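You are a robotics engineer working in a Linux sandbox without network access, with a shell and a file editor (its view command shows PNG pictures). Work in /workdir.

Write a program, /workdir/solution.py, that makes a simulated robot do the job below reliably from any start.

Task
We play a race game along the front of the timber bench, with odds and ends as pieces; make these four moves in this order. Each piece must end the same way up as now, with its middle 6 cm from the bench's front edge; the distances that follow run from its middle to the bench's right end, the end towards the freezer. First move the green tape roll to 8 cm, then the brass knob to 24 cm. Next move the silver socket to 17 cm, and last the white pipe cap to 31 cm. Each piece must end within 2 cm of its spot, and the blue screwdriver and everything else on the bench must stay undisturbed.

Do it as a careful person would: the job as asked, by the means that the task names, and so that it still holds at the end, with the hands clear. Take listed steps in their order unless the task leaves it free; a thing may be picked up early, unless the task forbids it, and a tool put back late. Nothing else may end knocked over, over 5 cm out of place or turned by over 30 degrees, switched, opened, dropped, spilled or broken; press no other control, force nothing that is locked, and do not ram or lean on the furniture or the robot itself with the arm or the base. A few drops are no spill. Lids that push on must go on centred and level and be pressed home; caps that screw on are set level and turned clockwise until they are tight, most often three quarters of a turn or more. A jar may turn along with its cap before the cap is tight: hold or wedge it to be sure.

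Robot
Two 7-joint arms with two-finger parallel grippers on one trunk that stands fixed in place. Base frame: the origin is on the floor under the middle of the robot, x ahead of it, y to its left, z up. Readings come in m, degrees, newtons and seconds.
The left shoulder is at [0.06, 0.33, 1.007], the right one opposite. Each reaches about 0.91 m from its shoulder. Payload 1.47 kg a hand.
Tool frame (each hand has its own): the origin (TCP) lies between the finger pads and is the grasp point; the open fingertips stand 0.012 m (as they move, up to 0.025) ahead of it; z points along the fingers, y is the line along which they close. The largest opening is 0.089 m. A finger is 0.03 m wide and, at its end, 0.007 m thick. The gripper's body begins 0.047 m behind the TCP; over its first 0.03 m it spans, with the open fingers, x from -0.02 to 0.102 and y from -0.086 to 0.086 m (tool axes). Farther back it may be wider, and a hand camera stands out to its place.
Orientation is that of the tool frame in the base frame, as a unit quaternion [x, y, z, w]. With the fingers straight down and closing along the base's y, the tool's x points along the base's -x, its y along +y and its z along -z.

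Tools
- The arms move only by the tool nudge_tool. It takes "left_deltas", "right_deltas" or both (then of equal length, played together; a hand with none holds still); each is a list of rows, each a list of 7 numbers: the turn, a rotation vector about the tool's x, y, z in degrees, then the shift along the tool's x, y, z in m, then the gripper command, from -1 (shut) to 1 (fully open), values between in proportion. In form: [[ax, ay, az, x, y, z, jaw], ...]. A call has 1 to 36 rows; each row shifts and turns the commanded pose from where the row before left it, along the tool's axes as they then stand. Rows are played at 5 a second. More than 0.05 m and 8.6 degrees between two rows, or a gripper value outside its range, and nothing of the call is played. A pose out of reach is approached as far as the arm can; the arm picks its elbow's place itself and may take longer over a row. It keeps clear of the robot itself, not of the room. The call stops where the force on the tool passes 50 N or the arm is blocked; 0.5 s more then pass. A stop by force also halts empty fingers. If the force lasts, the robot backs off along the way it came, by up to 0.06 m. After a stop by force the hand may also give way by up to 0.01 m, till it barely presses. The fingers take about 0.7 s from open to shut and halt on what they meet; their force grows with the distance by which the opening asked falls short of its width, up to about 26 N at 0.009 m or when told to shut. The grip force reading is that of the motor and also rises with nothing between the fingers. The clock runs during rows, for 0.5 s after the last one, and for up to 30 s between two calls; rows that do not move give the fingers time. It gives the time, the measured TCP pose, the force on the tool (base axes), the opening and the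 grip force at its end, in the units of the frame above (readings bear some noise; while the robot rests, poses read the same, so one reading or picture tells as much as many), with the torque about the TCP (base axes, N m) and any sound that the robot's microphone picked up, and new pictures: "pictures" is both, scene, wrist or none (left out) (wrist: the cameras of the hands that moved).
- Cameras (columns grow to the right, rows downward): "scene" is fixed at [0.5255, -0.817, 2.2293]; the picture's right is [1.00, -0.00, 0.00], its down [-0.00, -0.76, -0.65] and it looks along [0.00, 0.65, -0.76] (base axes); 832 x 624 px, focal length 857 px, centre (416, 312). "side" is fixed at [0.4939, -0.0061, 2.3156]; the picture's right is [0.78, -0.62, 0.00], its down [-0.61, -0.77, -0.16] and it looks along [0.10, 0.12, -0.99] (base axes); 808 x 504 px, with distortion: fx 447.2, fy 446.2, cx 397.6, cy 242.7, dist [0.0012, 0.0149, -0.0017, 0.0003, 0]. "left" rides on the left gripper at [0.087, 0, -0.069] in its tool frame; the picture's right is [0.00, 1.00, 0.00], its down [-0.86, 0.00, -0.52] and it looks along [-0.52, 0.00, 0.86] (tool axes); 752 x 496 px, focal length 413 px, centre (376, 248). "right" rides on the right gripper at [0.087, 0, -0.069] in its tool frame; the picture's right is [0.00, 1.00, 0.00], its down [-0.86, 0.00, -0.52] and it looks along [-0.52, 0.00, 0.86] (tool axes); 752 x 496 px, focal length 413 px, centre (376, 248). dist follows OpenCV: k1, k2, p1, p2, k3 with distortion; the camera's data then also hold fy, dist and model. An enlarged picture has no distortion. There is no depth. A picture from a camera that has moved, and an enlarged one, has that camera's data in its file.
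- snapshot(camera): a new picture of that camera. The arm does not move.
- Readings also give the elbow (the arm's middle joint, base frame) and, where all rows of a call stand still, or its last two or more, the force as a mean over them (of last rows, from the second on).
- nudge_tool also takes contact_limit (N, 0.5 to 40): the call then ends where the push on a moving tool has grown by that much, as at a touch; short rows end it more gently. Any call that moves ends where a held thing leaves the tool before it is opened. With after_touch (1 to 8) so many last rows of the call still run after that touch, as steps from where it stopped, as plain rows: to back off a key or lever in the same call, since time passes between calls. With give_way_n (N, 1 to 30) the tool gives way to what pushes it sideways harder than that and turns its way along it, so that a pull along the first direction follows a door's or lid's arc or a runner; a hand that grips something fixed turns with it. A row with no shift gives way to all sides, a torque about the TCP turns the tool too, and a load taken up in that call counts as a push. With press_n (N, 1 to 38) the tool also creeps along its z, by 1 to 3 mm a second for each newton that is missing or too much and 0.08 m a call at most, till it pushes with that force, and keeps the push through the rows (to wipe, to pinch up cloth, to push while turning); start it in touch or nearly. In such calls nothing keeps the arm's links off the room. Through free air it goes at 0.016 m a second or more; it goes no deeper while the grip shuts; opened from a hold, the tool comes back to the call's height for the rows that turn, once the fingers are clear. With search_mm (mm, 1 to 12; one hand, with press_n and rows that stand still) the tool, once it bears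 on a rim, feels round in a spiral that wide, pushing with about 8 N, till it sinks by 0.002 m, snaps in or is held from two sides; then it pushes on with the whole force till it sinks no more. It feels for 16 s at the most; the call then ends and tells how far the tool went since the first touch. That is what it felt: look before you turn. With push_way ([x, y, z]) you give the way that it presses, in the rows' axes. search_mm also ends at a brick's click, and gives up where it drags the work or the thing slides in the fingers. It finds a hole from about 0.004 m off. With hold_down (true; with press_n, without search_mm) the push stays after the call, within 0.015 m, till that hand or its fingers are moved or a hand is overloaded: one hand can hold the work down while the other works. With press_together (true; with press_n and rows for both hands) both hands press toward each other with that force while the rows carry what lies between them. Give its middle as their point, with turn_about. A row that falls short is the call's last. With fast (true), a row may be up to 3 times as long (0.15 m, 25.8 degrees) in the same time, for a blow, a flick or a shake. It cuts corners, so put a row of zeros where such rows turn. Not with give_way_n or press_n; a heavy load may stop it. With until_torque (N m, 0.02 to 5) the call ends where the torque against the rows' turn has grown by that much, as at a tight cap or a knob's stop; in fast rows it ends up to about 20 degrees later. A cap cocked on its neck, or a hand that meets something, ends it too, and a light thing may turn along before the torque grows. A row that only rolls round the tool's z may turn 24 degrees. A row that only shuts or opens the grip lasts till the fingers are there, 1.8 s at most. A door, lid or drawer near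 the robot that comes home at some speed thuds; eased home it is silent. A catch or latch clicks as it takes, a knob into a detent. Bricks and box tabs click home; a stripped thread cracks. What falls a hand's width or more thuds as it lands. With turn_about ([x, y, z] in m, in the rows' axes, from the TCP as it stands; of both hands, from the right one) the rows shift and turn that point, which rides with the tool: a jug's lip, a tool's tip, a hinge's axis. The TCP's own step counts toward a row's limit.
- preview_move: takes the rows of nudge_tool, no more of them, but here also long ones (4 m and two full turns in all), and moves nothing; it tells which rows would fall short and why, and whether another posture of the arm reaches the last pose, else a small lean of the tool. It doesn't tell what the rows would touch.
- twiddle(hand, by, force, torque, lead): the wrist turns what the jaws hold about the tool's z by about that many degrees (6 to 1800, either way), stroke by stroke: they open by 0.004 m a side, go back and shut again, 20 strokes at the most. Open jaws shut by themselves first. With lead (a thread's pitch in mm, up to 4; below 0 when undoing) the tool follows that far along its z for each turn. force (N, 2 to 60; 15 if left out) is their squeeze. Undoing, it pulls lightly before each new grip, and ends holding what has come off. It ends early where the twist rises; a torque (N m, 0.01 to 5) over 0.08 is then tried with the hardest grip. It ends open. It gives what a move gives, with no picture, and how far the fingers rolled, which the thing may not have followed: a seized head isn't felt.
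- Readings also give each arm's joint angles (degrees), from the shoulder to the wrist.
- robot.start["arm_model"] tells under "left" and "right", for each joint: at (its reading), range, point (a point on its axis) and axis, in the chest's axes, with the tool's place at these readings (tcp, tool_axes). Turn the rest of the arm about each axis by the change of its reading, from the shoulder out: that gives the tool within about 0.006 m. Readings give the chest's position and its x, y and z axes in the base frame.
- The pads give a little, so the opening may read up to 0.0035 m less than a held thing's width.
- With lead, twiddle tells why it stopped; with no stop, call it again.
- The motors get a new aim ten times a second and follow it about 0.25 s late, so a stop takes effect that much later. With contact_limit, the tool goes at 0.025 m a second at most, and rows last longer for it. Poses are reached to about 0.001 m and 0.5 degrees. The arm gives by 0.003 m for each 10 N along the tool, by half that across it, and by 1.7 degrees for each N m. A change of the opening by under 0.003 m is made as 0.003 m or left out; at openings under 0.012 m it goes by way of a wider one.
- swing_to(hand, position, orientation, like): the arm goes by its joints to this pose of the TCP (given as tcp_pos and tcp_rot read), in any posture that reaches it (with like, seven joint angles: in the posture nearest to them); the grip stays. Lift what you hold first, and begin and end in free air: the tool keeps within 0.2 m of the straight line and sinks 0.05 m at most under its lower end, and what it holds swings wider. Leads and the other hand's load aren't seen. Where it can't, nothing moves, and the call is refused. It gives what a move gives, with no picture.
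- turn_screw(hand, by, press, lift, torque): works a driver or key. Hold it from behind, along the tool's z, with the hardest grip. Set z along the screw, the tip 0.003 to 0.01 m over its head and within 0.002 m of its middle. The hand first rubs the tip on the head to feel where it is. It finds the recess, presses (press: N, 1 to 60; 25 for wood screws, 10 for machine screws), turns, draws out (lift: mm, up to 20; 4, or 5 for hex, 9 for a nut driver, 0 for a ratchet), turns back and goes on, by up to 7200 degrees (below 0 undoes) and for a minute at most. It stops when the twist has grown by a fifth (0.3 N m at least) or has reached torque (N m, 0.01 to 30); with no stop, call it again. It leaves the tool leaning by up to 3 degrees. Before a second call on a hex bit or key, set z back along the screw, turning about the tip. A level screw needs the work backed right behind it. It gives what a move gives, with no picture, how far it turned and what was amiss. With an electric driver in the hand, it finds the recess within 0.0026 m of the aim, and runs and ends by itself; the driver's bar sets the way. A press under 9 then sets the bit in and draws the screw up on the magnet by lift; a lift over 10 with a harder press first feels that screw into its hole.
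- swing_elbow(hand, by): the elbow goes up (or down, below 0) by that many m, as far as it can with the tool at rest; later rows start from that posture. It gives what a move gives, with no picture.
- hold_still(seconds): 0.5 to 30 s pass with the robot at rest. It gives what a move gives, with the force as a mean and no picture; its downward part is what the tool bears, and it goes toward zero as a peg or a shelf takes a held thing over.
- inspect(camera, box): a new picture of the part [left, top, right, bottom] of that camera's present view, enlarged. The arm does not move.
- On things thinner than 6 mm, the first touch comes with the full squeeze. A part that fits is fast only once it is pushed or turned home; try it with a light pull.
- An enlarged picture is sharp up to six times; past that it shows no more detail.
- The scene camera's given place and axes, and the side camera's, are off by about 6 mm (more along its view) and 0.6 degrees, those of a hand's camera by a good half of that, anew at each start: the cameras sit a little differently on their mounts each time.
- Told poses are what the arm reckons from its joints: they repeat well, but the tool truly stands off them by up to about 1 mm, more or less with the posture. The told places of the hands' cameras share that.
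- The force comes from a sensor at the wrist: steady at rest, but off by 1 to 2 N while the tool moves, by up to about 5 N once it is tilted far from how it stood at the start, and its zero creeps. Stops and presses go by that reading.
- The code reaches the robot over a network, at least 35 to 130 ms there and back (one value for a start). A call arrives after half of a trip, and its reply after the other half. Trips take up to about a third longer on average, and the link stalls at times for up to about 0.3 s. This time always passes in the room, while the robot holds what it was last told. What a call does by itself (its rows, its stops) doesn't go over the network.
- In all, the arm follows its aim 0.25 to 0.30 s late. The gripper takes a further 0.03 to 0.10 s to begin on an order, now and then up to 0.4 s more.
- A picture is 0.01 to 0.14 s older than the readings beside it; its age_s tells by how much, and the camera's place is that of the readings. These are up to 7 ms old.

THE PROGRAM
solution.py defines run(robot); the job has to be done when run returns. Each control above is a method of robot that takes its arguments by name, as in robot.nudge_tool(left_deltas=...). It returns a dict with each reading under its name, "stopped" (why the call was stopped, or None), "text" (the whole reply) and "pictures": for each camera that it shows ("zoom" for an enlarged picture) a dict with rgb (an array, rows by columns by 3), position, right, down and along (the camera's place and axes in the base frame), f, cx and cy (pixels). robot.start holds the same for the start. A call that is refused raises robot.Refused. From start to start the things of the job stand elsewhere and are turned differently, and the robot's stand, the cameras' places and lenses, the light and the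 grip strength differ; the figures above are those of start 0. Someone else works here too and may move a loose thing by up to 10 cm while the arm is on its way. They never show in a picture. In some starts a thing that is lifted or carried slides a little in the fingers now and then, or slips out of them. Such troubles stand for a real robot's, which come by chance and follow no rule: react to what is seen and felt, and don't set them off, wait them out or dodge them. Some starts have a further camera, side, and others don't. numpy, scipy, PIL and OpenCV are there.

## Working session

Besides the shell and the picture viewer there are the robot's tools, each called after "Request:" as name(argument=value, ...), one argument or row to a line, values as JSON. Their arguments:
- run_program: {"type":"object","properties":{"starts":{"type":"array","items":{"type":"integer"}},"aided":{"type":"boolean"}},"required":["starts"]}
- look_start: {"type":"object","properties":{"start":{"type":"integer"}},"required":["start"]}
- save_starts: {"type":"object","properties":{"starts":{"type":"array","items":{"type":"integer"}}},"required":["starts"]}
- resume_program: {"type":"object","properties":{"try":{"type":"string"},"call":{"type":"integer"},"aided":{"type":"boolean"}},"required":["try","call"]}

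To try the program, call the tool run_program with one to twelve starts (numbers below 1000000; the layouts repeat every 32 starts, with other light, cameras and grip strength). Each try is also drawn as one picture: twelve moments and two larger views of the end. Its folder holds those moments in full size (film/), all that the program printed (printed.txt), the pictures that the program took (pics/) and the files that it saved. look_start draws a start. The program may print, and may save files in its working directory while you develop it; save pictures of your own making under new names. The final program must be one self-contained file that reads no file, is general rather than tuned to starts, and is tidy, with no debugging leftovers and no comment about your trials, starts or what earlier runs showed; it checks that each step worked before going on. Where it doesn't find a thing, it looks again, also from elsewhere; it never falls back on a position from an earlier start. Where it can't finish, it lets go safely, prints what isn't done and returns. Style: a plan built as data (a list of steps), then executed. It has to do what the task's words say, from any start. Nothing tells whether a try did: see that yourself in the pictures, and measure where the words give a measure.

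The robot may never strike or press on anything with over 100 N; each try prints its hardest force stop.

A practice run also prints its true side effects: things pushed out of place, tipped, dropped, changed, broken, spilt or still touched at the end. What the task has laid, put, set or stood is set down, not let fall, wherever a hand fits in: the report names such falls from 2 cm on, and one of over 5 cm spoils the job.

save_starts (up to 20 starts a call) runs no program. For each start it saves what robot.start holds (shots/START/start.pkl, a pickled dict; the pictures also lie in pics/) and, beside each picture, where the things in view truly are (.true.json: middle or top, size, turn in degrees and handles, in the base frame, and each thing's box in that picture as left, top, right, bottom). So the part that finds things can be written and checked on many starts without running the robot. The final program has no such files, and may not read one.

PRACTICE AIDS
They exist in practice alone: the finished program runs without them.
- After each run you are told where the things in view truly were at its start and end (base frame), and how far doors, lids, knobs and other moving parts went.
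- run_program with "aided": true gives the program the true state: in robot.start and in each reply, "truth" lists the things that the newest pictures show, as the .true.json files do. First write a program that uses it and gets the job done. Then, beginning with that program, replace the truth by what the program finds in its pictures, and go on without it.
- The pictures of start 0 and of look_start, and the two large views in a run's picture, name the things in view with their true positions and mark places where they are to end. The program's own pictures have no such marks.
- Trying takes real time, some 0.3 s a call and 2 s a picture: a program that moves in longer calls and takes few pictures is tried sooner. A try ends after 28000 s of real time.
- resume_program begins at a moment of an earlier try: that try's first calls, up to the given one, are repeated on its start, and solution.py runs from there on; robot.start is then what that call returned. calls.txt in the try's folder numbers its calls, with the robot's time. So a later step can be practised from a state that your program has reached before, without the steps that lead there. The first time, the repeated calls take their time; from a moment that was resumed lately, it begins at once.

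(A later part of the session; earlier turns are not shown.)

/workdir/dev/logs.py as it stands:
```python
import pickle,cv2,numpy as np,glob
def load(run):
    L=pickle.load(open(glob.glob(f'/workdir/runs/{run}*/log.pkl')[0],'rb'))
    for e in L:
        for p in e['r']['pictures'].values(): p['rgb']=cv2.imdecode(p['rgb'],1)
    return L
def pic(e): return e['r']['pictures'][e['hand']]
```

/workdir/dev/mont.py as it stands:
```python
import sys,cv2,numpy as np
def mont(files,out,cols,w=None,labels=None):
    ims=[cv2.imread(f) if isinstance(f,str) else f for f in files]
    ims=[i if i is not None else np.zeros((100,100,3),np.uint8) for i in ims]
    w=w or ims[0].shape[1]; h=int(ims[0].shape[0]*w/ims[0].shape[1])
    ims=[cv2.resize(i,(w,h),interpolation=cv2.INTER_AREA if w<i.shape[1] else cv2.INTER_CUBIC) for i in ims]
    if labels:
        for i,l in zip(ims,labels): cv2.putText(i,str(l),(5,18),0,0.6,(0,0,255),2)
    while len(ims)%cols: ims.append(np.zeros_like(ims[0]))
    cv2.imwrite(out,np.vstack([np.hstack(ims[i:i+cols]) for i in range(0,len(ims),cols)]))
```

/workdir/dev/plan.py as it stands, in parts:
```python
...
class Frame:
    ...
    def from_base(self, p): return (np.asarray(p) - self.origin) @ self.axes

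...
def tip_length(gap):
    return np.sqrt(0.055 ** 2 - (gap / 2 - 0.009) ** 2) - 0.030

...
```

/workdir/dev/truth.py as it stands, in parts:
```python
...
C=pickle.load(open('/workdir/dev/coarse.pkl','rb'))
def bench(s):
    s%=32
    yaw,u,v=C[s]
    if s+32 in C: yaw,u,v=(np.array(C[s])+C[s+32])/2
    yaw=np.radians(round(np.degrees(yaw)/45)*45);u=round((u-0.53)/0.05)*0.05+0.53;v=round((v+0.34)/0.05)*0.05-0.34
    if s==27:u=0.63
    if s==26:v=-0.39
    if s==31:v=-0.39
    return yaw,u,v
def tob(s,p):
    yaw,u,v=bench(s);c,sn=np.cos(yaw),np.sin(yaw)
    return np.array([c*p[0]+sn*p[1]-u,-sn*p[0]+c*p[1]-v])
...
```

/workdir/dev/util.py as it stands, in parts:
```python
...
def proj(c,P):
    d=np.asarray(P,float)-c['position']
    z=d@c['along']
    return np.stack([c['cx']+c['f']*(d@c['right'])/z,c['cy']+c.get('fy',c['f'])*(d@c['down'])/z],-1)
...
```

```bash
cd /workdir; for s in 1 2 3 4 5 7 19; do echo "== $s"; grep -E "TRUTH|MOVED|stopped|RELAY|reach" runs/009_start$s/printed.txt | grep -v "0.259 0.18" | cut -c1-150 | sed 's/: the force on the tool changed.*/ TOUCH/' | awk '!/TRUTH (held|back)/ || /tilt [2-9]/' ; done
```

```text
== 1
      TRUTH carried tape roll [0.04  0.276 0.022] -> [0.061 0.079 0.023] tilt 1 yaw 87.0
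      TRUTH carried cabinet knob [0.015 0.407 0.028] -> [0.06  0.24  0.028] tilt 0 yaw 107.0
      TRUTH carried socket [0.086 0.581 0.03 ] -> [0.059 0.171 0.027] tilt 0 yaw -52.0
      TRUTH carried pipe cap [0.115 0.395 0.026] -> [0.06  0.31  0.026] tilt 0 yaw 156.0
== 2
      TRUTH carried tape roll [0.064 0.294 0.024] -> [0.061 0.079 0.024] tilt 1 yaw -105.0
      TRUTH carried cabinet knob [0.095 0.183 0.028] -> [0.059 0.239 0.028] tilt 1 yaw 108.0
      TRUTH carried socket [0.02  0.485 0.03 ] -> [0.059 0.169 0.03 ] tilt 0 yaw 10.0
      TRUTH carried pipe cap [0.107 0.635 0.025] -> [0.059 0.311 0.027] tilt 1 yaw 153.0
== 3
      TRUTH carried tape roll [0.086 0.328 0.023] -> [0.062 0.08  0.024] tilt 0 yaw -114.0
      TRUTH carried cabinet knob [0.04  0.508 0.029] -> [0.059 0.24  0.03 ] tilt 0 yaw -109.0
      TRUTH carried socket [0.107 0.521 0.028] -> [0.06  0.17  0.029] tilt 0 yaw 129.0
      TRUTH carried pipe cap [0.099 0.578 0.025] -> [0.058 0.311 0.024] tilt 0 yaw 45.0
== 4
      TRUTH carried tape roll [0.042 0.339 0.026] -> [0.06  0.08  0.024] tilt 2 yaw 157.0
      TRUTH hover cabinet knob [0.052 0.425 0.013] -> [0.096 0.472 0.013] tilt 0 yaw 180.0
MOVED
59 r carry e [  0.4 156.4  -0.3] [ 0.1 10.1] stopped in row 7 (right hand): the held thing left the tool; the commanded pose is now the measured one g
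      TRUTH carried cabinet knob [0.096 0.472 0.028] -> [0.078 0.417 0.013] tilt 0 yaw -161.0
76 r carry e [ 0.4 36.2  1.3] [0.2 3. ] stopped in row 12 (right hand): the held thing left the tool; the commanded pose is now the measured one gap 0
      TRUTH carried cabinet knob [0.078 0.417 0.027] -> [0.07  0.276 0.014] tilt 0 yaw -176.0
      TRUTH carried cabinet knob [0.069 0.275 0.028] -> [0.059 0.24  0.028] tilt 0 yaw -176.0
      TRUTH carried socket [0.104 0.572 0.015] -> [0.059 0.17  0.018] tilt 1 yaw 23.0
119 l set e [-1.3  0.5 15.7] [ 0.5 -0.3] stopped in row 4 (left hand) TOUCH
      TRUTH carried pipe cap [0.107 0.66  0.025] -> [0.06  0.31  0.026] tilt 0 yaw 136.0
== 5
      TRUTH carried tape roll [0.095 0.309 0.023] -> [0.058 0.08  0.023] tilt 0 yaw -105.0
      TRUTH carried cabinet knob [0.028 0.419 0.028] -> [0.059 0.239 0.028] tilt 0 yaw 161.0
      TRUTH carried socket [0.089 0.422 0.029] -> [0.058 0.169 0.03 ] tilt 1 yaw 69.0
92 l down e [-3.9  0.   5.9] [ 0.2 -0.1] stopped in row 11 (left hand) TOUCH
      TRUTH carried pipe cap [0.121 0.658 0.012] -> [0.072 0.312 0.026] tilt 1 yaw 135.0
104 l set e [0.7 0.3 7. ] [0.6 0. ] stopped in row 8 (left hand) TOUCH
== 7
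      TRUTH carried tape roll [0.1   0.254 0.021] -> [0.06  0.079 0.025] tilt 17 yaw 144.0
29 l set e [-0.  -0.4 13. ] [0.3 0.1] stopped in row 5 (left hand) TOUCH
      TRUTH carried cabinet knob [0.015 0.434 0.028] -> [0.059 0.238 0.03 ] tilt 1 yaw -133.0
      TRUTH carried socket [0.081 0.506 0.03 ] -> [0.059 0.17  0.031] tilt 0 yaw 101.0
      TRUTH carried pipe cap [0.108 0.417 0.026] -> [0.059 0.31  0.026] tilt 0 yaw -149.0
== 19
      TRUTH hover tape roll [0.04  0.266 0.01 ] -> [0.087 0.294 0.01 ] tilt 0 yaw -58.0
MOVED
      TRUTH carried tape roll [0.088 0.294 0.023] -> [0.061 0.08  0.022] tilt 1 yaw -73.0
      TRUTH carried cabinet knob [0.035 0.446 0.029] -> [0.06  0.24  0.029] tilt 0 yaw -144.0
      TRUTH carried socket [0.105 0.458 0.029] -> [0.052 0.172 0.015] tilt 0 yaw 33.0
81 r set e [-0.9 -0.  16.4] [-0.2 -0.3] stopped in row 3 (right hand) TOUCH
      TRUTH carried pipe cap [0.098 0.516 0.025] -> [0.059 0.31  0.026] tilt 0 yaw -25.0
```

```bash
cd /workdir; cat > /tmp/k.py <<'E'
import sys;sys.path.insert(0,'dev')
from logs import *;from mont import mont;from util import proj
from plan import Frame
L=load('009_start5')
F=Frame(*L[0]['frame']);seen=set()
for e in L:
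    for t in e['r'].get('truth',[]):
        if t['name'] not in seen:
            seen.add(t['name']);print({k:v for k,v in t.items() if k!='centre'},F.from_base(t['centre']).round(3) if 'centre' in t else '')
E=[e for e in L if e['hand']][-7:-1]
mont([pic(e)['rgb'][::-1,::-1,::-1].copy() for e in E],'viz/k.png',2,752,[e['tag'] for e in E])
E
python3 /tmp/k.py
```

```text
{'name': 'tape roll', 'size': [0.08, 0.08, 0.019], 'yaw': -90.0, 'tilt': 0, 'foot_top_z': [1.07, 1.089]} [0.096 0.311 0.01 ]
{'name': 'cabinet knob', 'size': [0.032, 0.032, 0.027], 'yaw': 167.0, 'tilt': 0, 'foot_top_z': [1.07, 1.097]} [0.028 0.419 0.013]
{'name': 'socket', 'size': [0.034, 0.034, 0.03], 'yaw': 95.0, 'tilt': 0, 'foot_top_z': [1.07, 1.1]} [0.088 0.423 0.015]
{'name': 'pipe cap', 'size': [0.032, 0.032, 0.022], 'yaw': 160.0, 'tilt': 0, 'foot_top_z': [1.07, 1.092]} [0.121 0.658 0.011]
{'name': 'screwdriver', 'size': [0.2, 0.032, 0.028], 'yaw': -90.0, 'tilt': 1, 'foot_top_z': [1.069, 1.1]} [0.05  0.652 0.015]
{'name': 'black chest second drawer', 'handles': [[0.706, 0.01, 1.263]], 'moves': 'slides', 'axis': [-1.0, 0.0, 0.0], 'now': 0.0, 'shut_open': [0.0, 0.213]} [0.216 0.45  0.15 ]
{'name': 'black chest third drawer', 'handles': [[0.706, 0.01, 1.343]], 'moves': 'slides', 'axis': [-1.0, 0.0, 0.0], 'now': 0.0, 'shut_open': [0.0, 0.213]} [0.218 0.45  0.235]
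{'name': 'black chest bottom drawer', 'handles': [[0.706, 0.01, 1.173]], 'moves': 'slides', 'axis': [-1.0, 0.0, 0.0], 'now': -0.0, 'shut_open': [0.0, 0.213]} [0.215 0.45  0.056]
{'name': 'hardware pack', 'size': [0.12, 0.07, 0.11], 'yaw': -76.0, 'tilt': 0, 'foot_top_z': [1.07, 1.18]} [0.14  0.89  0.055]
{'name': 'black chest fourth drawer', 'handles': [[0.706, 0.01, 1.403]], 'moves': 'slides', 'axis': [-1.0, 0.0, 0.0], 'now': 0.0, 'shut_open': [0.0, 0.213]} [0.221 0.45  0.307]
{'name': 'ratchet strap', 'size': [0.172, 0.084, 0.03], 'yaw': 0.0, 'tilt': 0, 'foot_top_z': [1.096, 1.126]} [0.277 0.38  0.041]
{'name': 'black chest top drawer', 'handles': [[0.706, 0.01, 1.461]], 'moves': 'slides', 'axis': [-1.0, 0.0, 0.0], 'now': 0.0, 'shut_open': [0.0, 0.213]} [0.222 0.45  0.366]
{'name': 'work glove', 'size': [0.24, 0.154, 0.034], 'yaw': -90.0, 'tilt': 1, 'foot_top_z': [1.478, 1.515]} [0.317 0.61  0.426]
{'name': 'clamp', 'size': [0.07, 0.07, 0.25], 'yaw': -90.0, 'tilt': 0, 'foot_top_z': [1.07, 1.32]} [0.32  0.955 0.125]
{'name': 'shop rag', 'corners': [[0.699, 0.551, 1.071], [0.691, 0.752, 1.071], [0.591, 0.749, 1.071], [0.599, 0.55, 1.071]], 'top_z': 1.078, 'own_corners': [[0.591, 0.749, 1.071], [0.599, 0.55, 1.071], [0.604, 0.548, 1.073], [0.592, 0.746, 1.074]], 'lies_open': 0.52} [6.40e-02 1.09e+00 1.00e-03]
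```

View /workdir/viz/k.png

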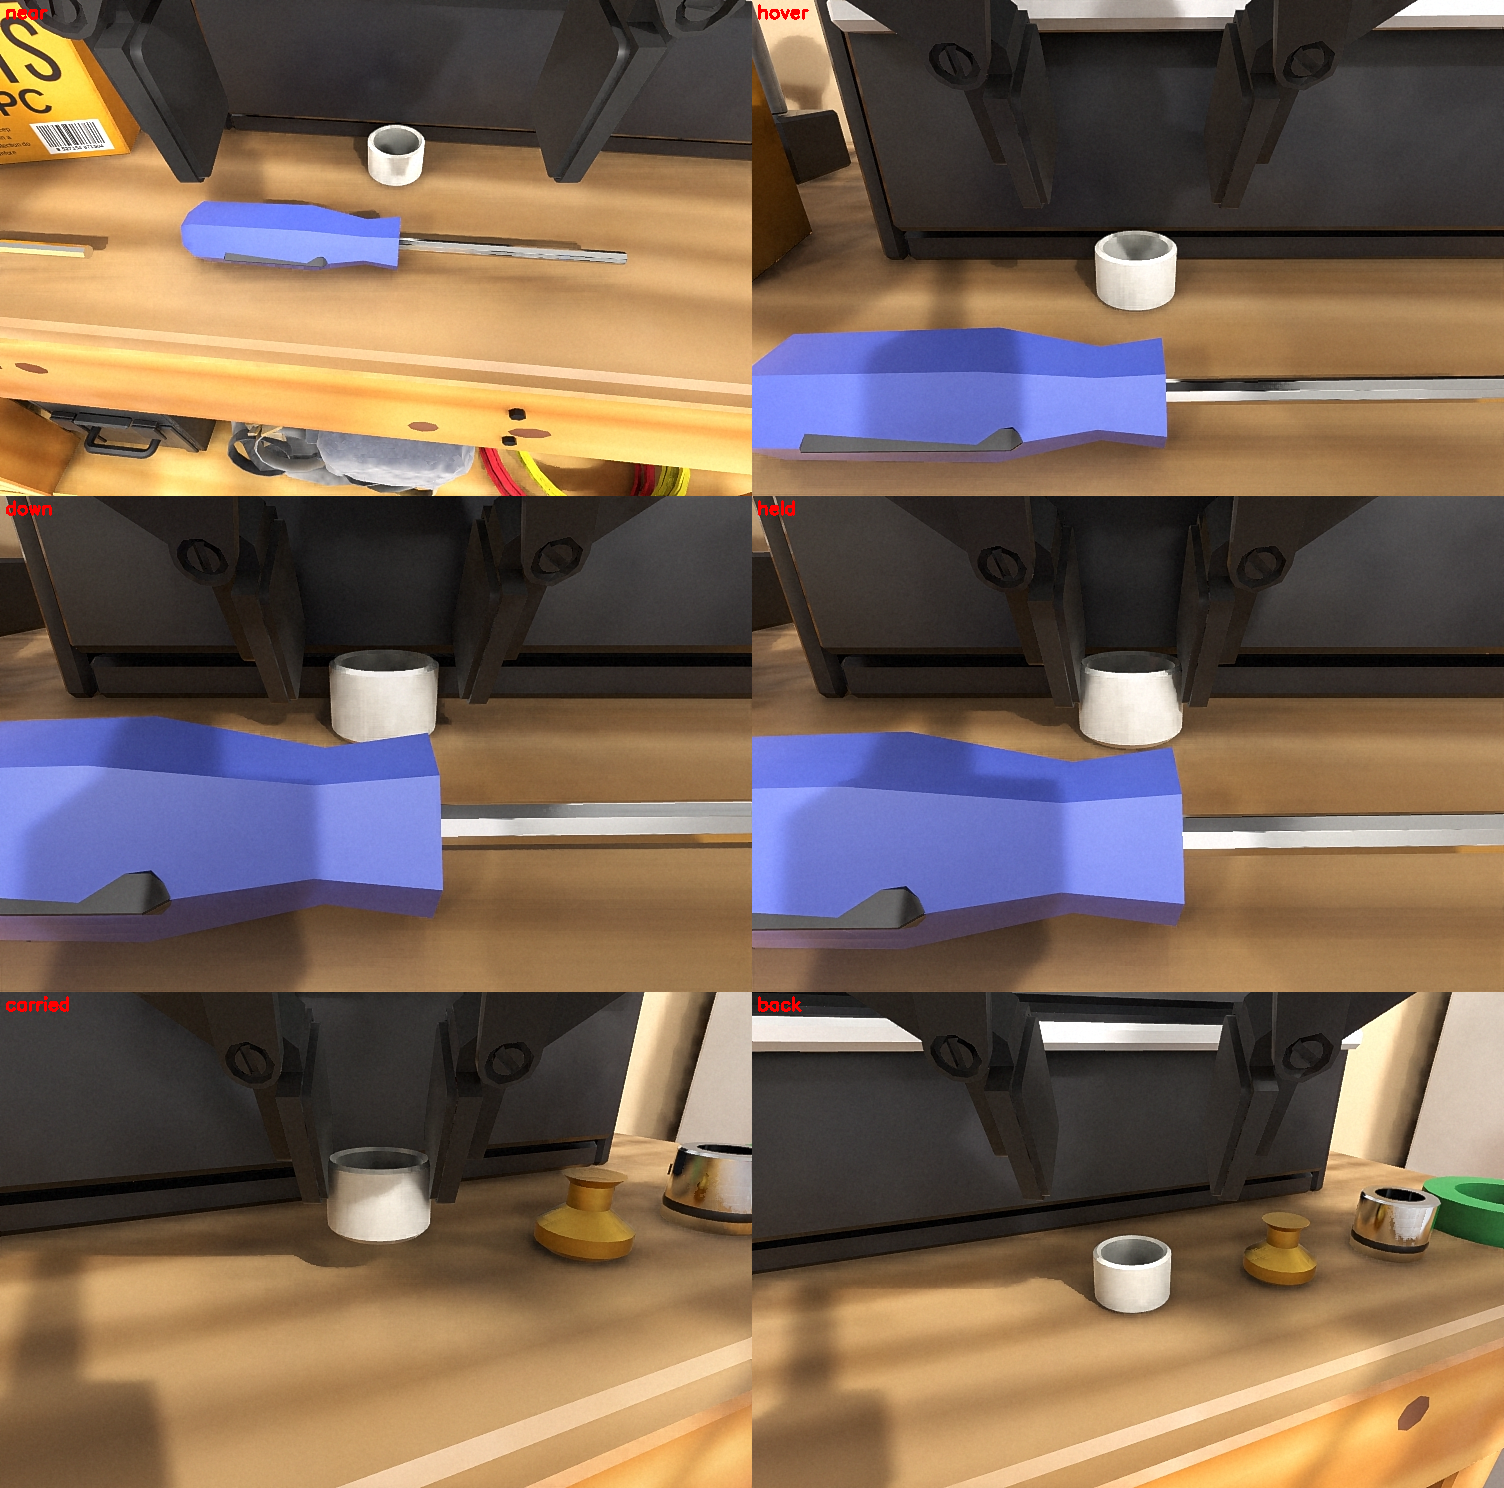

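```bash
cd /workdir; cat > /tmp/k.py <<'E'
import sys;sys.path.insert(0,'dev')
from logs import *
L=load('009_start5')
for e in [e for e in L if e['hand']][-7:-1]:
    r=e['r'];print(e['tag'],r['left_tcp_pos'],r['left_ft_force'],r['left_torque'])
E
python3 /tmp/k.py
```

```text
near [0.5996, 0.2178, 1.1706] [-0.1, 0.5, 0.1] [-0.08, -0.01, -0.01]
hover [0.6641, 0.2185, 1.1459] [-0.3, 0.3, 0.2] [-0.04, -0.03, -0.02]
down [0.6922, 0.218, 1.1076] [-1.0, 0.6, -0.2] [-0.06, -0.01, -0.06]
held [0.6919, 0.2168, 1.1091] [-16.0, -0.2, -5.8] [-0.15, 0.31, -0.02]
carried [0.6414, -0.1253, 1.1223] [0.0, 0.3, 0.1] [-0.03, 0.02, -0.02]
back [0.6073, -0.1161, 1.1531] [0.1, 0.5, 0.1] [-0.05, 0.02, -0.05]
```

```bash
cd /workdir; grep -h "carry:" runs/009_start{1,2,3,4,5,7,19}/printed.txt | cut -c1-70 | awk '{print $4,$6,$8,substr($10,1,5),substr($11,1,5)}' | paste - - - - ; cat > /tmp/k.py <<'E'
import sys;sys.path.insert(0,'dev')
import truth,json,glob,numpy as np
for s in range(40):
    b=truth.bench(s);out=set()
    for f in glob.glob(f'shots/{s}/pics/*.true.json'):
        for t in json.load(open(f))['things']:
            if 'centre' not in t: continue
            p=truth.tob(s,t['centre'])
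            if t['name']=='black chest second drawer': out.add(('drawer',*np.round(p-[0.216,0.45],3).tolist()))
            if t['name']=='hardware pack' and t['centre'][2]<1.2 and p[0]<0.3: out.add(('pack',*np.round(p-[0.14,0.89],3).tolist()))
            if t['name']=='screwdriver' and p[1]>0.8: out.add(('red',*np.round(p-[0.03,0.89],3).tolist()))
    print(s,np.round(b,2),np.round(np.array(truth.C[s])-b,3),out)
E
python3 /tmp/k.py
```

```text
0.015 0.0456 0.0 0.039 0	0.015 0.0217 0.0 0.02 0.06	0.033 0.0085 1.0 0.06 0.099	0.015 0.016 0.0 0.06 0.109
0.015 0.0091 0.0 0.03 0.06	0.015 0.0257 0.0 0.06 0.09	0.015 0.0116 0.0 0.02 0.109	0.015 0.0146 0.0 0.06 0.109
0.015 0.0336 0.0 0.06 0.079	0.015 0.0182 0.0 0.039 0	0.015 0.002 0.0 0.06 0.109	0.015 0.0141 0.0 0.06 0.099
0.015 0.0177 0.0 0.039 0	0.015 0.0266 0.0 0.06 0.099	0.015 0.0384 0.0 0.06 0.079	0.015 0.0481 0.0 0.06 0.069
0.015 0.011 0.0 0.06 0.109	0.015 0.0153 0.0 0.06 0.109	0.015 0.015 0.0 0.06 0.099	0.024 0.0129 0.0 0.03 0.06
0.015 0.0073 0.0 0.06 0.109	0.015 0.0117 0.0 0.06 0.119	0.015 0.015 0.0 0.06 0.099	0.015 0.0147 0.0 0.02 0.06
0.015 0.0079 0.0 0.06 0.109	0.015 0.0101 0.0 0.06 0.109	0.015 0.025 0.0 0.06 0.09	0.015 0.0166 0.0 0.039 0
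0.024 0.0098 0.0 0.06 0.109	0.015 0.0172 0.0 0.06 0.099		
0 [ 0.    0.58 -0.34] [-0.002  0.003 -0.001] set()
1 [ 0.    0.58 -0.34] [-0.003  0.011  0.011] set()
2 [ 0.    0.63 -0.39] [-0.    -0.012  0.015] set()
3 [ 0.    0.53 -0.44] [ 0.008 -0.013 -0.003] {('drawer', -0.0, 0.0)}
4 [ 0.    0.63 -0.39] [ 0.     0.006 -0.017] set()
5 [ 0.    0.58 -0.44] [-0.005  0.003  0.005] set()
6 [ 0.    0.58 -0.39] [ 0.001  0.005 -0.011] set()
7 [ 0.79  0.58 -0.34] [0.014 0.007 0.001] set()
8 [ 0.    0.58 -0.39] [-0.002 -0.008 -0.012] set()
9 [ 0.    0.58 -0.34] [ 0.003 -0.003  0.012] set()
10 [ 0.    0.58 -0.39] [ 0.003 -0.004  0.02 ] set()
11 [ 0.    0.63 -0.44] [-0.003 -0.001  0.013] set()
12 [ 0.79  0.58 -0.34] [-0.002  0.002 -0.003] {('drawer', 0.0, 0.0)}
13 [ 0.    0.63 -0.34] [-0.004  0.     0.014] set()
14 [ 0.    0.53 -0.39] [ 0.001  0.003 -0.01 ] {('drawer', -0.0, 0.0)}
15 [ 0.    0.63 -0.34] [-0.001  0.006  0.006] set()
16 [ 0.    0.53 -0.34] [-0.006 -0.006  0.008] {('drawer', -0.0, 0.0)}
17 [ 0.    0.63 -0.39] [-0.     0.012  0.002] set()
18 [ 0.    0.58 -0.39] [0.005 0.005 0.   ] set()
19 [ 0.    0.53 -0.44] [ 0.01   0.006 -0.003] {('drawer', -0.0, 0.0)}
20 [ 0.    0.53 -0.39] [-0.     0.005  0.017] {('drawer', -0.0, 0.0)}
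21 [ 0.    0.58 -0.39] [0.002 0.006 0.007] {('drawer', -0.0, 0.0)}
22 [ 0.    0.58 -0.34] [-0.005 -0.003  0.011] set()
23 [ 0.    0.53 -0.39] [ 0.002  0.001 -0.001] {('drawer', -0.0, 0.0)}
24 [ 0.    0.58 -0.34] [ 0.     0.001 -0.014] set()
25 [ 0.    0.53 -0.34] [-0.005 -0.002  0.   ] set()
26 [ 0.79  0.58 -0.39] [-0.004  0.002 -0.021] {('drawer', 0.0, 0.05)}
27 [ 0.    0.63 -0.44] [-0.021 -0.025  0.016] set()
28 [ 0.    0.58 -0.34] [ 0.004 -0.003  0.001] set()
29 [ 0.    0.58 -0.39] [-0.008  0.014 -0.013] set()
30 [ 0.    0.58 -0.39] [-0.006  0.004 -0.002] set()
31 [-0.79  0.63 -0.39] [ 0.002  0.01  -0.028] set()
32 [ 0.    0.58 -0.34] [-0.003  0.006  0.005] {('drawer', -0.0, 0.0)}
33 [ 0.    0.58 -0.34] [ 0.016  0.002 -0.026] set()
34 [ 0.    0.63 -0.39] [-0.    -0.001  0.017] set()
35 [ 0.    0.53 -0.44] [ 0.003 -0.002  0.002] {('drawer', -0.0, 0.0)}
36 [ 0.    0.63 -0.39] [ 0.012 -0.007  0.001] set()
37 [ 0.    0.58 -0.44] [ 0.006 -0.008  0.003] set()
38 [ 0.    0.58 -0.39] [-0.005 -0.     0.006] set()
39 [ 0.79  0.58 -0.34] [ 0.002 -0.    -0.01 ] {('drawer', 0.0, 0.0)}
```

```bash
cd /workdir; python3 -c "
import sys;sys.path.insert(0,'dev')
from mont import mont
from logs import *
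L=load('009_start31')
ims=[L[0]['r']['pictures'][k]['rgb'][:,:,::-1].copy() for k in ('scene','left','right')]+[pic(e)['rgb'][::-1,::-1,::-1].copy() for e in L[1:4]]
mont(ims,'viz/k.png',3,600)"
```

```text
(no output)
```

View /workdir/viz/k.png

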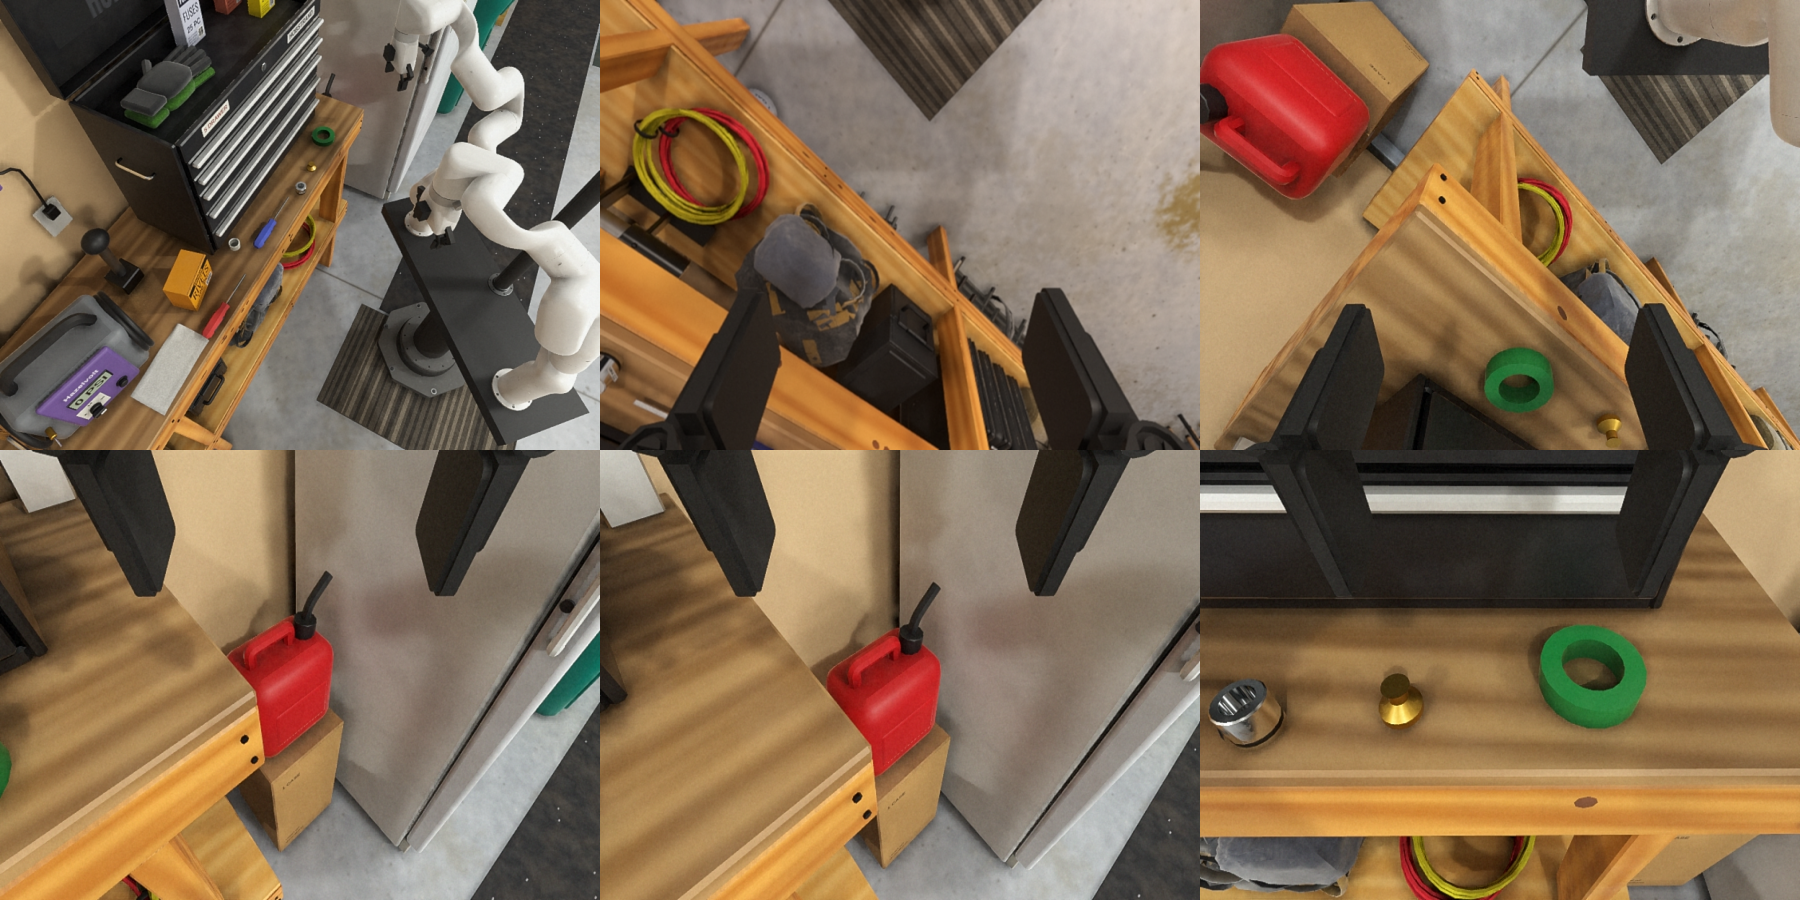

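```bash
cd /workdir; sed -i 's/if s==26:v=-0.39/if s==26:v=-0.34/; s/if s==31:v=-0.39/if s==31:v=-0.34/' dev/truth.py; python3 dev/truth.py | cut -c1-130; cat > /tmp/k.py <<'E'
import sys;sys.path.insert(0,'dev')
from mont import mont
from util import *
from plan import *
import pickle
ims=[]
for s,h in ((0,'left'),(0,'right'),(7,'right'),(31,'left')):
    r=pickle.load(open(f'shots/{s}/start.pkl','rb'));p=r['pictures'][h]
    R=Rotation.from_quat(r[h+'_tcp_rot']).as_matrix();t=np.array(r[h+'_tcp_pos']);g=r[h+'_finger_gap']/2;tip=tip_length(2*g)
    im=(255*(p['rgb'][:,:,::-1]/255.)**0.55).astype(np.uint8)
    for sg in (-1,1):
        P=np.array([[0.015,g+0.007,tip-0.04],[0.015,g+0.007,tip],[0.015,g,tip],[-0.015,g,tip],[-0.015,g,tip-0.04]])*[1,sg,1]
        uv=proj(p,P@R.T+t);x0=100 if sg<0 else 492;y0=300
        c=cv2.resize(im[y0:496,x0:x0+160],None,fx=3,fy=3,interpolation=cv2.INTER_CUBIC)
        cv2.polylines(c,[((uv-[x0,y0])*3).astype(np.int32)],False,(0,0,255),1);ims.append(c)
mont(ims,'viz/k.png',4)
E
python3 /tmp/k.py
```

```text
0 0 0.58 -0.34 | t:0.075,0.242 k:0.021,0.430 s:0.116,0.350 c:0.104,0.709 d:0.041,0.589 88 []
1 0 0.58 -0.34 | t:0.040,0.276 k:0.015,0.408 s:0.087,0.582 c:0.114,0.395 d:0.024,0.646 86 []
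2 0 0.63 -0.39 | t:0.063,0.295 k:0.095,0.184 s:0.020,0.486 c:0.108,0.634 d:0.035,0.634 81 []
3 0 0.53 -0.44 | t:0.085,0.328 k:0.040,0.507 s:0.107,0.520 c:0.100,0.578 d:0.050,0.654 -90 []
4 0 0.63 -0.39 | t:0.042,0.340 k:0.052,0.425 s:0.103,0.571 c:0.106,0.660 d:0.050,0.636 -90 []
5 0 0.58 -0.44 | t:0.096,0.311 k:0.028,0.419 s:0.088,0.423 c:0.121,0.658 d:0.050,0.652 -90 []
6 0 0.58 -0.39 | t:0.106,0.235 k:0.112,0.317 s:0.097,0.431 c:0.029,0.567 d:0.109,0.707 101 []
7 45 0.58 -0.34 | t:0.100,0.254 k:0.014,0.435 s:0.081,0.506 c:0.109,0.417 d:0.050,0.652 -90 []
8 0 0.58 -0.39 | t:0.087,0.266 k:0.034,0.423 s:0.107,0.467 c:0.065,0.522 d:0.050,0.658 -90 []
9 0 0.58 -0.34 | t:0.088,0.290 k:0.029,0.397 s:0.117,0.509 c:0.103,0.720 d:0.041,0.671 -88 []
10 0 0.58 -0.39 | t:0.066,0.249 k:0.096,0.157 s:0.101,0.596 c:0.074,0.460 d:0.020,0.624 -95 []
11 0 0.63 -0.44 | t:0.084,0.269 k:0.015,0.406 s:0.102,0.423 c:0.114,0.521 d:0.050,0.625 -90 []
12 45 0.58 -0.34 | t:0.037,0.258 k:0.049,0.167 s:0.028,0.604 c:0.019,0.409 d:0.079,0.571 -90 []
13 0 0.63 -0.34 | t:0.044,0.342 k:0.083,0.424 s:0.018,0.423 c:0.080,0.568 d:0.022,0.575 83 []
14 0 0.53 -0.39 | t:0.057,0.229 k:0.028,0.340 s:0.088,0.549 c:0.076,0.606 d:0.018,0.570 -90 []
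15 0 0.63 -0.34 | t:0.043,0.228 k:0.095,0.340 s:0.102,0.415 c:0.102,0.501 d:0.050,0.620 -90 []
16 0 0.53 -0.34 | t:0.085,0.285 k:0.018,0.396 s:0.041,0.483 c:0.113,0.687 d:0.031,0.637 85 []
17 0 0.63 -0.39 | t:0.065,0.221 k:0.045,0.396 s:0.104,0.389 c:0.102,0.653 d:0.040,0.661 -95 []
18 0 0.58 -0.39 | t:0.099,0.249 k:0.067,0.352 s:0.083,0.474 c:0.113,0.612 d:0.050,0.627 -90 []
19 0 0.53 -0.44 | t:0.040,0.266 k:0.036,0.446 s:0.105,0.459 c:0.098,0.516 d:0.055,0.687 -127 []
20 0 0.53 -0.39 | t:0.087,0.255 k:0.051,0.377 s:0.120,0.350 c:0.034,0.435 d:0.054,0.589 107 []
21 0 0.58 -0.39 | t:0.045,0.164 k:0.038,0.347 s:0.029,0.616 c:0.111,0.342 d:0.085,0.570 -90 []
22 0 0.58 -0.34 | t:0.088,0.249 k:0.082,0.348 s:0.048,0.467 c:0.108,0.580 d:0.050,0.632 -90 []
23 0 0.53 -0.39 | t:0.097,0.300 k:0.110,0.400 s:0.085,0.496 c:0.049,0.409 d:0.050,0.651 -90 []
24 0 0.58 -0.34 | t:0.050,0.267 k:0.089,0.373 s:0.069,0.482 c:0.118,0.603 d:0.050,0.663 -90 []
25 0 0.53 -0.34 | t:0.088,0.219 k:0.030,0.385 s:0.116,0.376 c:0.050,0.477 d:0.042,0.657 -86 []
26 45 0.58 -0.34 | t:0.075,0.282 k:0.036,0.389 s:0.017,0.500 c:0.112,0.429 d:0.022,0.633 83 []
27 0 0.63 -0.44 | t:0.080,0.206 k:0.020,0.347 s:0.104,0.414 c:0.017,0.616 d:0.107,0.625 -82 []
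28 0 0.58 -0.34 | t:0.057,0.205 k:0.060,0.317 s:0.112,0.405 c:0.038,0.394 d:0.111,0.687 -97 []
29 0 0.58 -0.39 | t:0.048,0.218 k:0.022,0.420 s:0.107,0.437 c:0.019,0.523 d:0.050,0.667 -90 []
30 0 0.58 -0.39 | t:0.109,0.309 k:0.034,0.408 s:0.034,0.299 c:0.077,0.469 d:0.064,0.659 -126 []
31 -45 0.63 -0.34 | t:0.071,0.206 k:0.045,0.350 s:0.032,0.450 c:0.110,0.721 d:0.050,0.600 -90 []
```

View /workdir/viz/k.png

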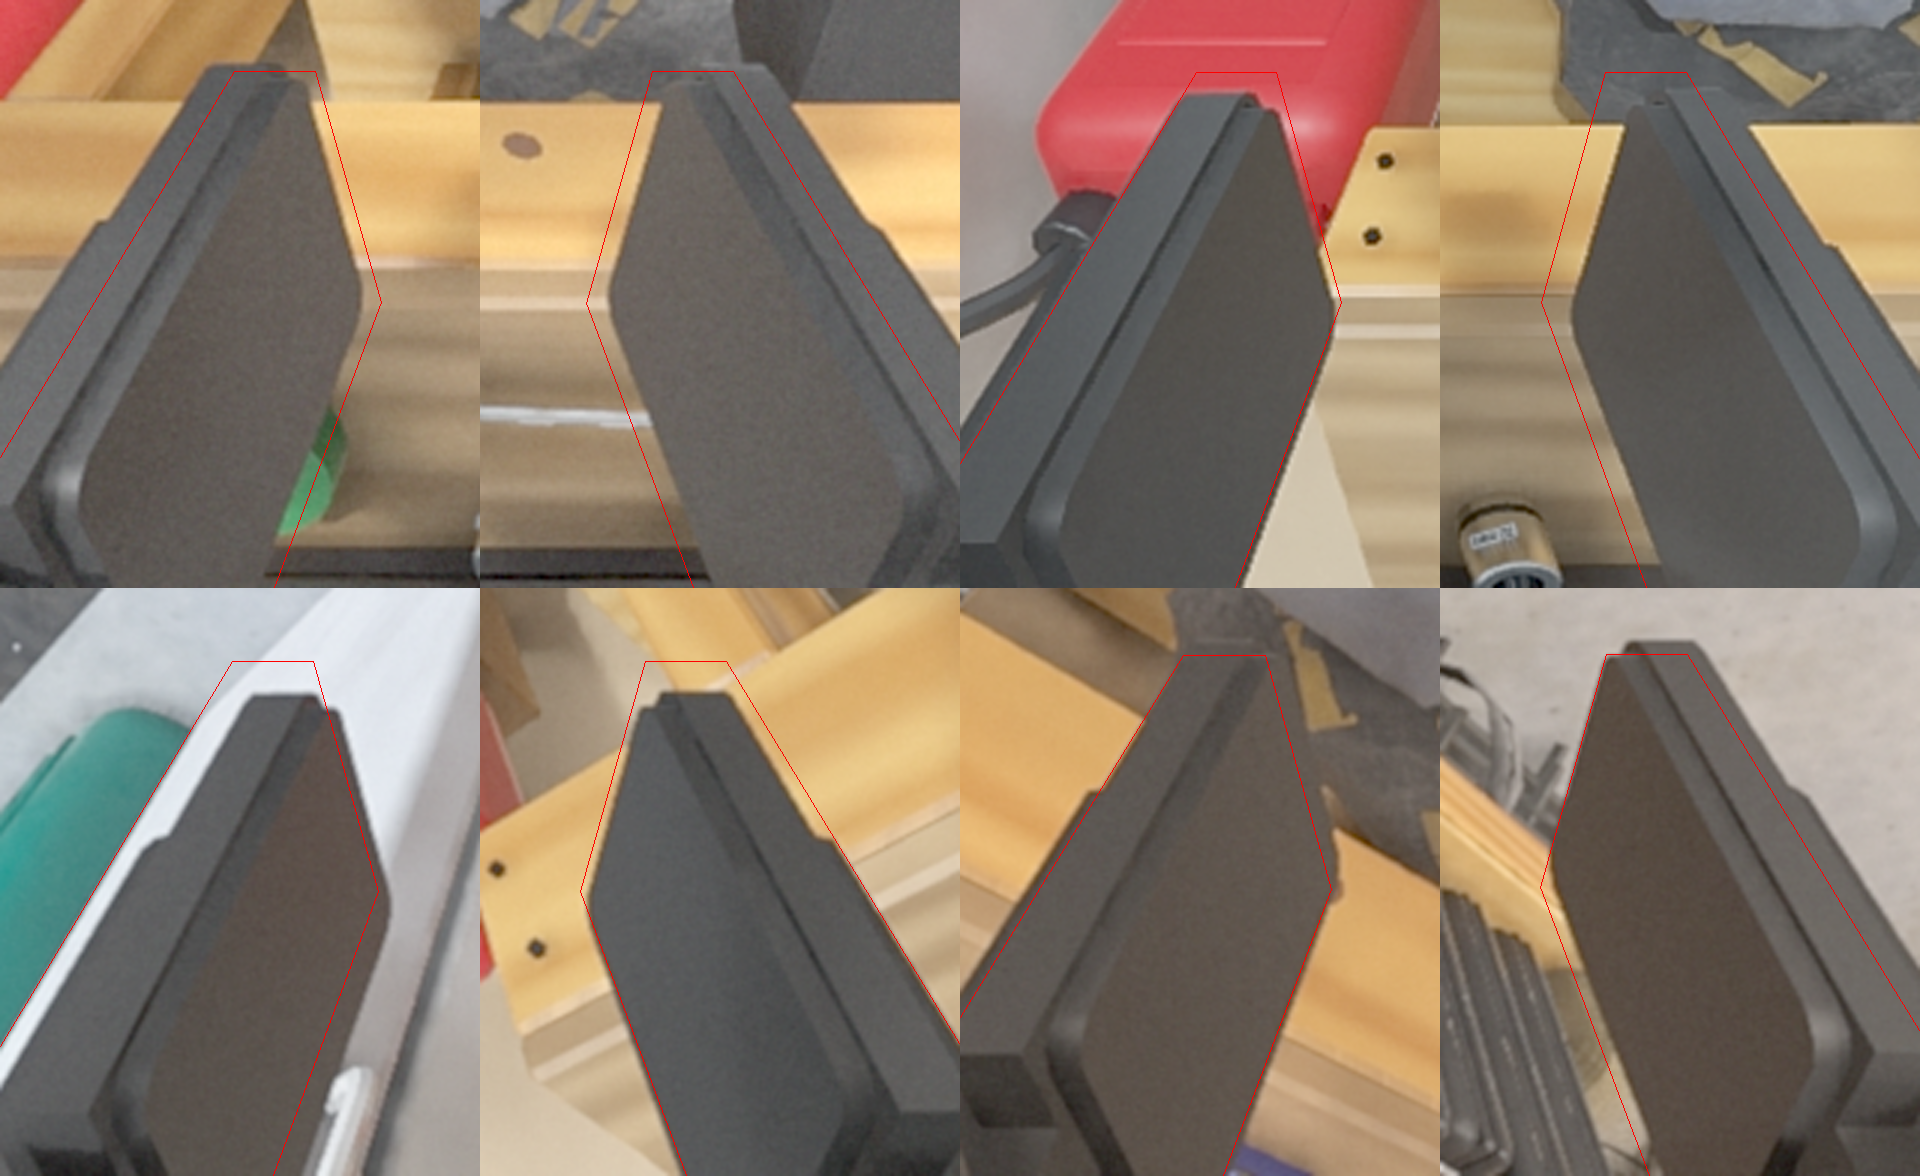

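```bash
cd /workdir; cat > /tmp/k.py <<'E'
import sys;sys.path.insert(0,'dev')
from logs import *;from mont import mont;from util import proj
ims=[]
for run in ['007','009_start1/','009_start2','009_start3/','009_start4','009_start5','009_start7','009_start31','009_start19']:
    L=load(run.rstrip('/')+('' if not run.endswith('/') else '/../'+run.rstrip('/')))
    for name in ('socket','pipe cap','cabinet knob'):
        C=[]
        for i,e in enumerate(L):
            if e['hand'] is None or e['tag'] not in('survey','hover','near','back'): continue
            for t in e['r'].get('truth',[]):
                if t['name']==name:
                    p=pic(e);c=proj(p,t['centre']);d=np.linalg.norm(np.array(t['centre'])-p['position'])
                    if d<0.33 and 30<c[0]<720 and 30<c[1]<470:
                        r=int(0.032*p['f']/d)
                        im=cv2.getRectSubPix(p['rgb'][:,:,::-1].copy(),(2*r,2*r),tuple(map(float,c)))
                        C.append((d,cv2.resize(im[::-1,::-1],(150,150),interpolation=cv2.INTER_CUBIC)))
        C.sort(key=lambda x:x[0]);n=5 if name=='socket' else 4 if name=='pipe cap' else 3
        ims+=[C[k][1] if C else np.zeros((150,150,3),np.uint8) for k in np.linspace(0,max(len(C)-1,0),n).astype(int)]
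mont(ims,'viz/k.png',12,150)
E
sed -i 's#glob.glob(f./workdir/runs/{run}\*/log.pkl.)\[0\]#(glob.glob(f"/workdir/runs/{run}/log.pkl") or glob.glob(f"/workdir/runs/{run}*/log.pkl"))[0]#' dev/logs.py; cat dev/logs.py; python3 /tmp/k.py
```

```text
import pickle,cv2,numpy as np,glob
def load(run):
    L=pickle.load(open((glob.glob(f"/workdir/runs/{run}/log.pkl") or glob.glob(f"/workdir/runs/{run}*/log.pkl"))[0],'rb'))
    for e in L:
        for p in e['r']['pictures'].values(): p['rgb']=cv2.imdecode(p['rgb'],1)
    return L
def pic(e): return e['r']['pictures'][e['hand']]
```

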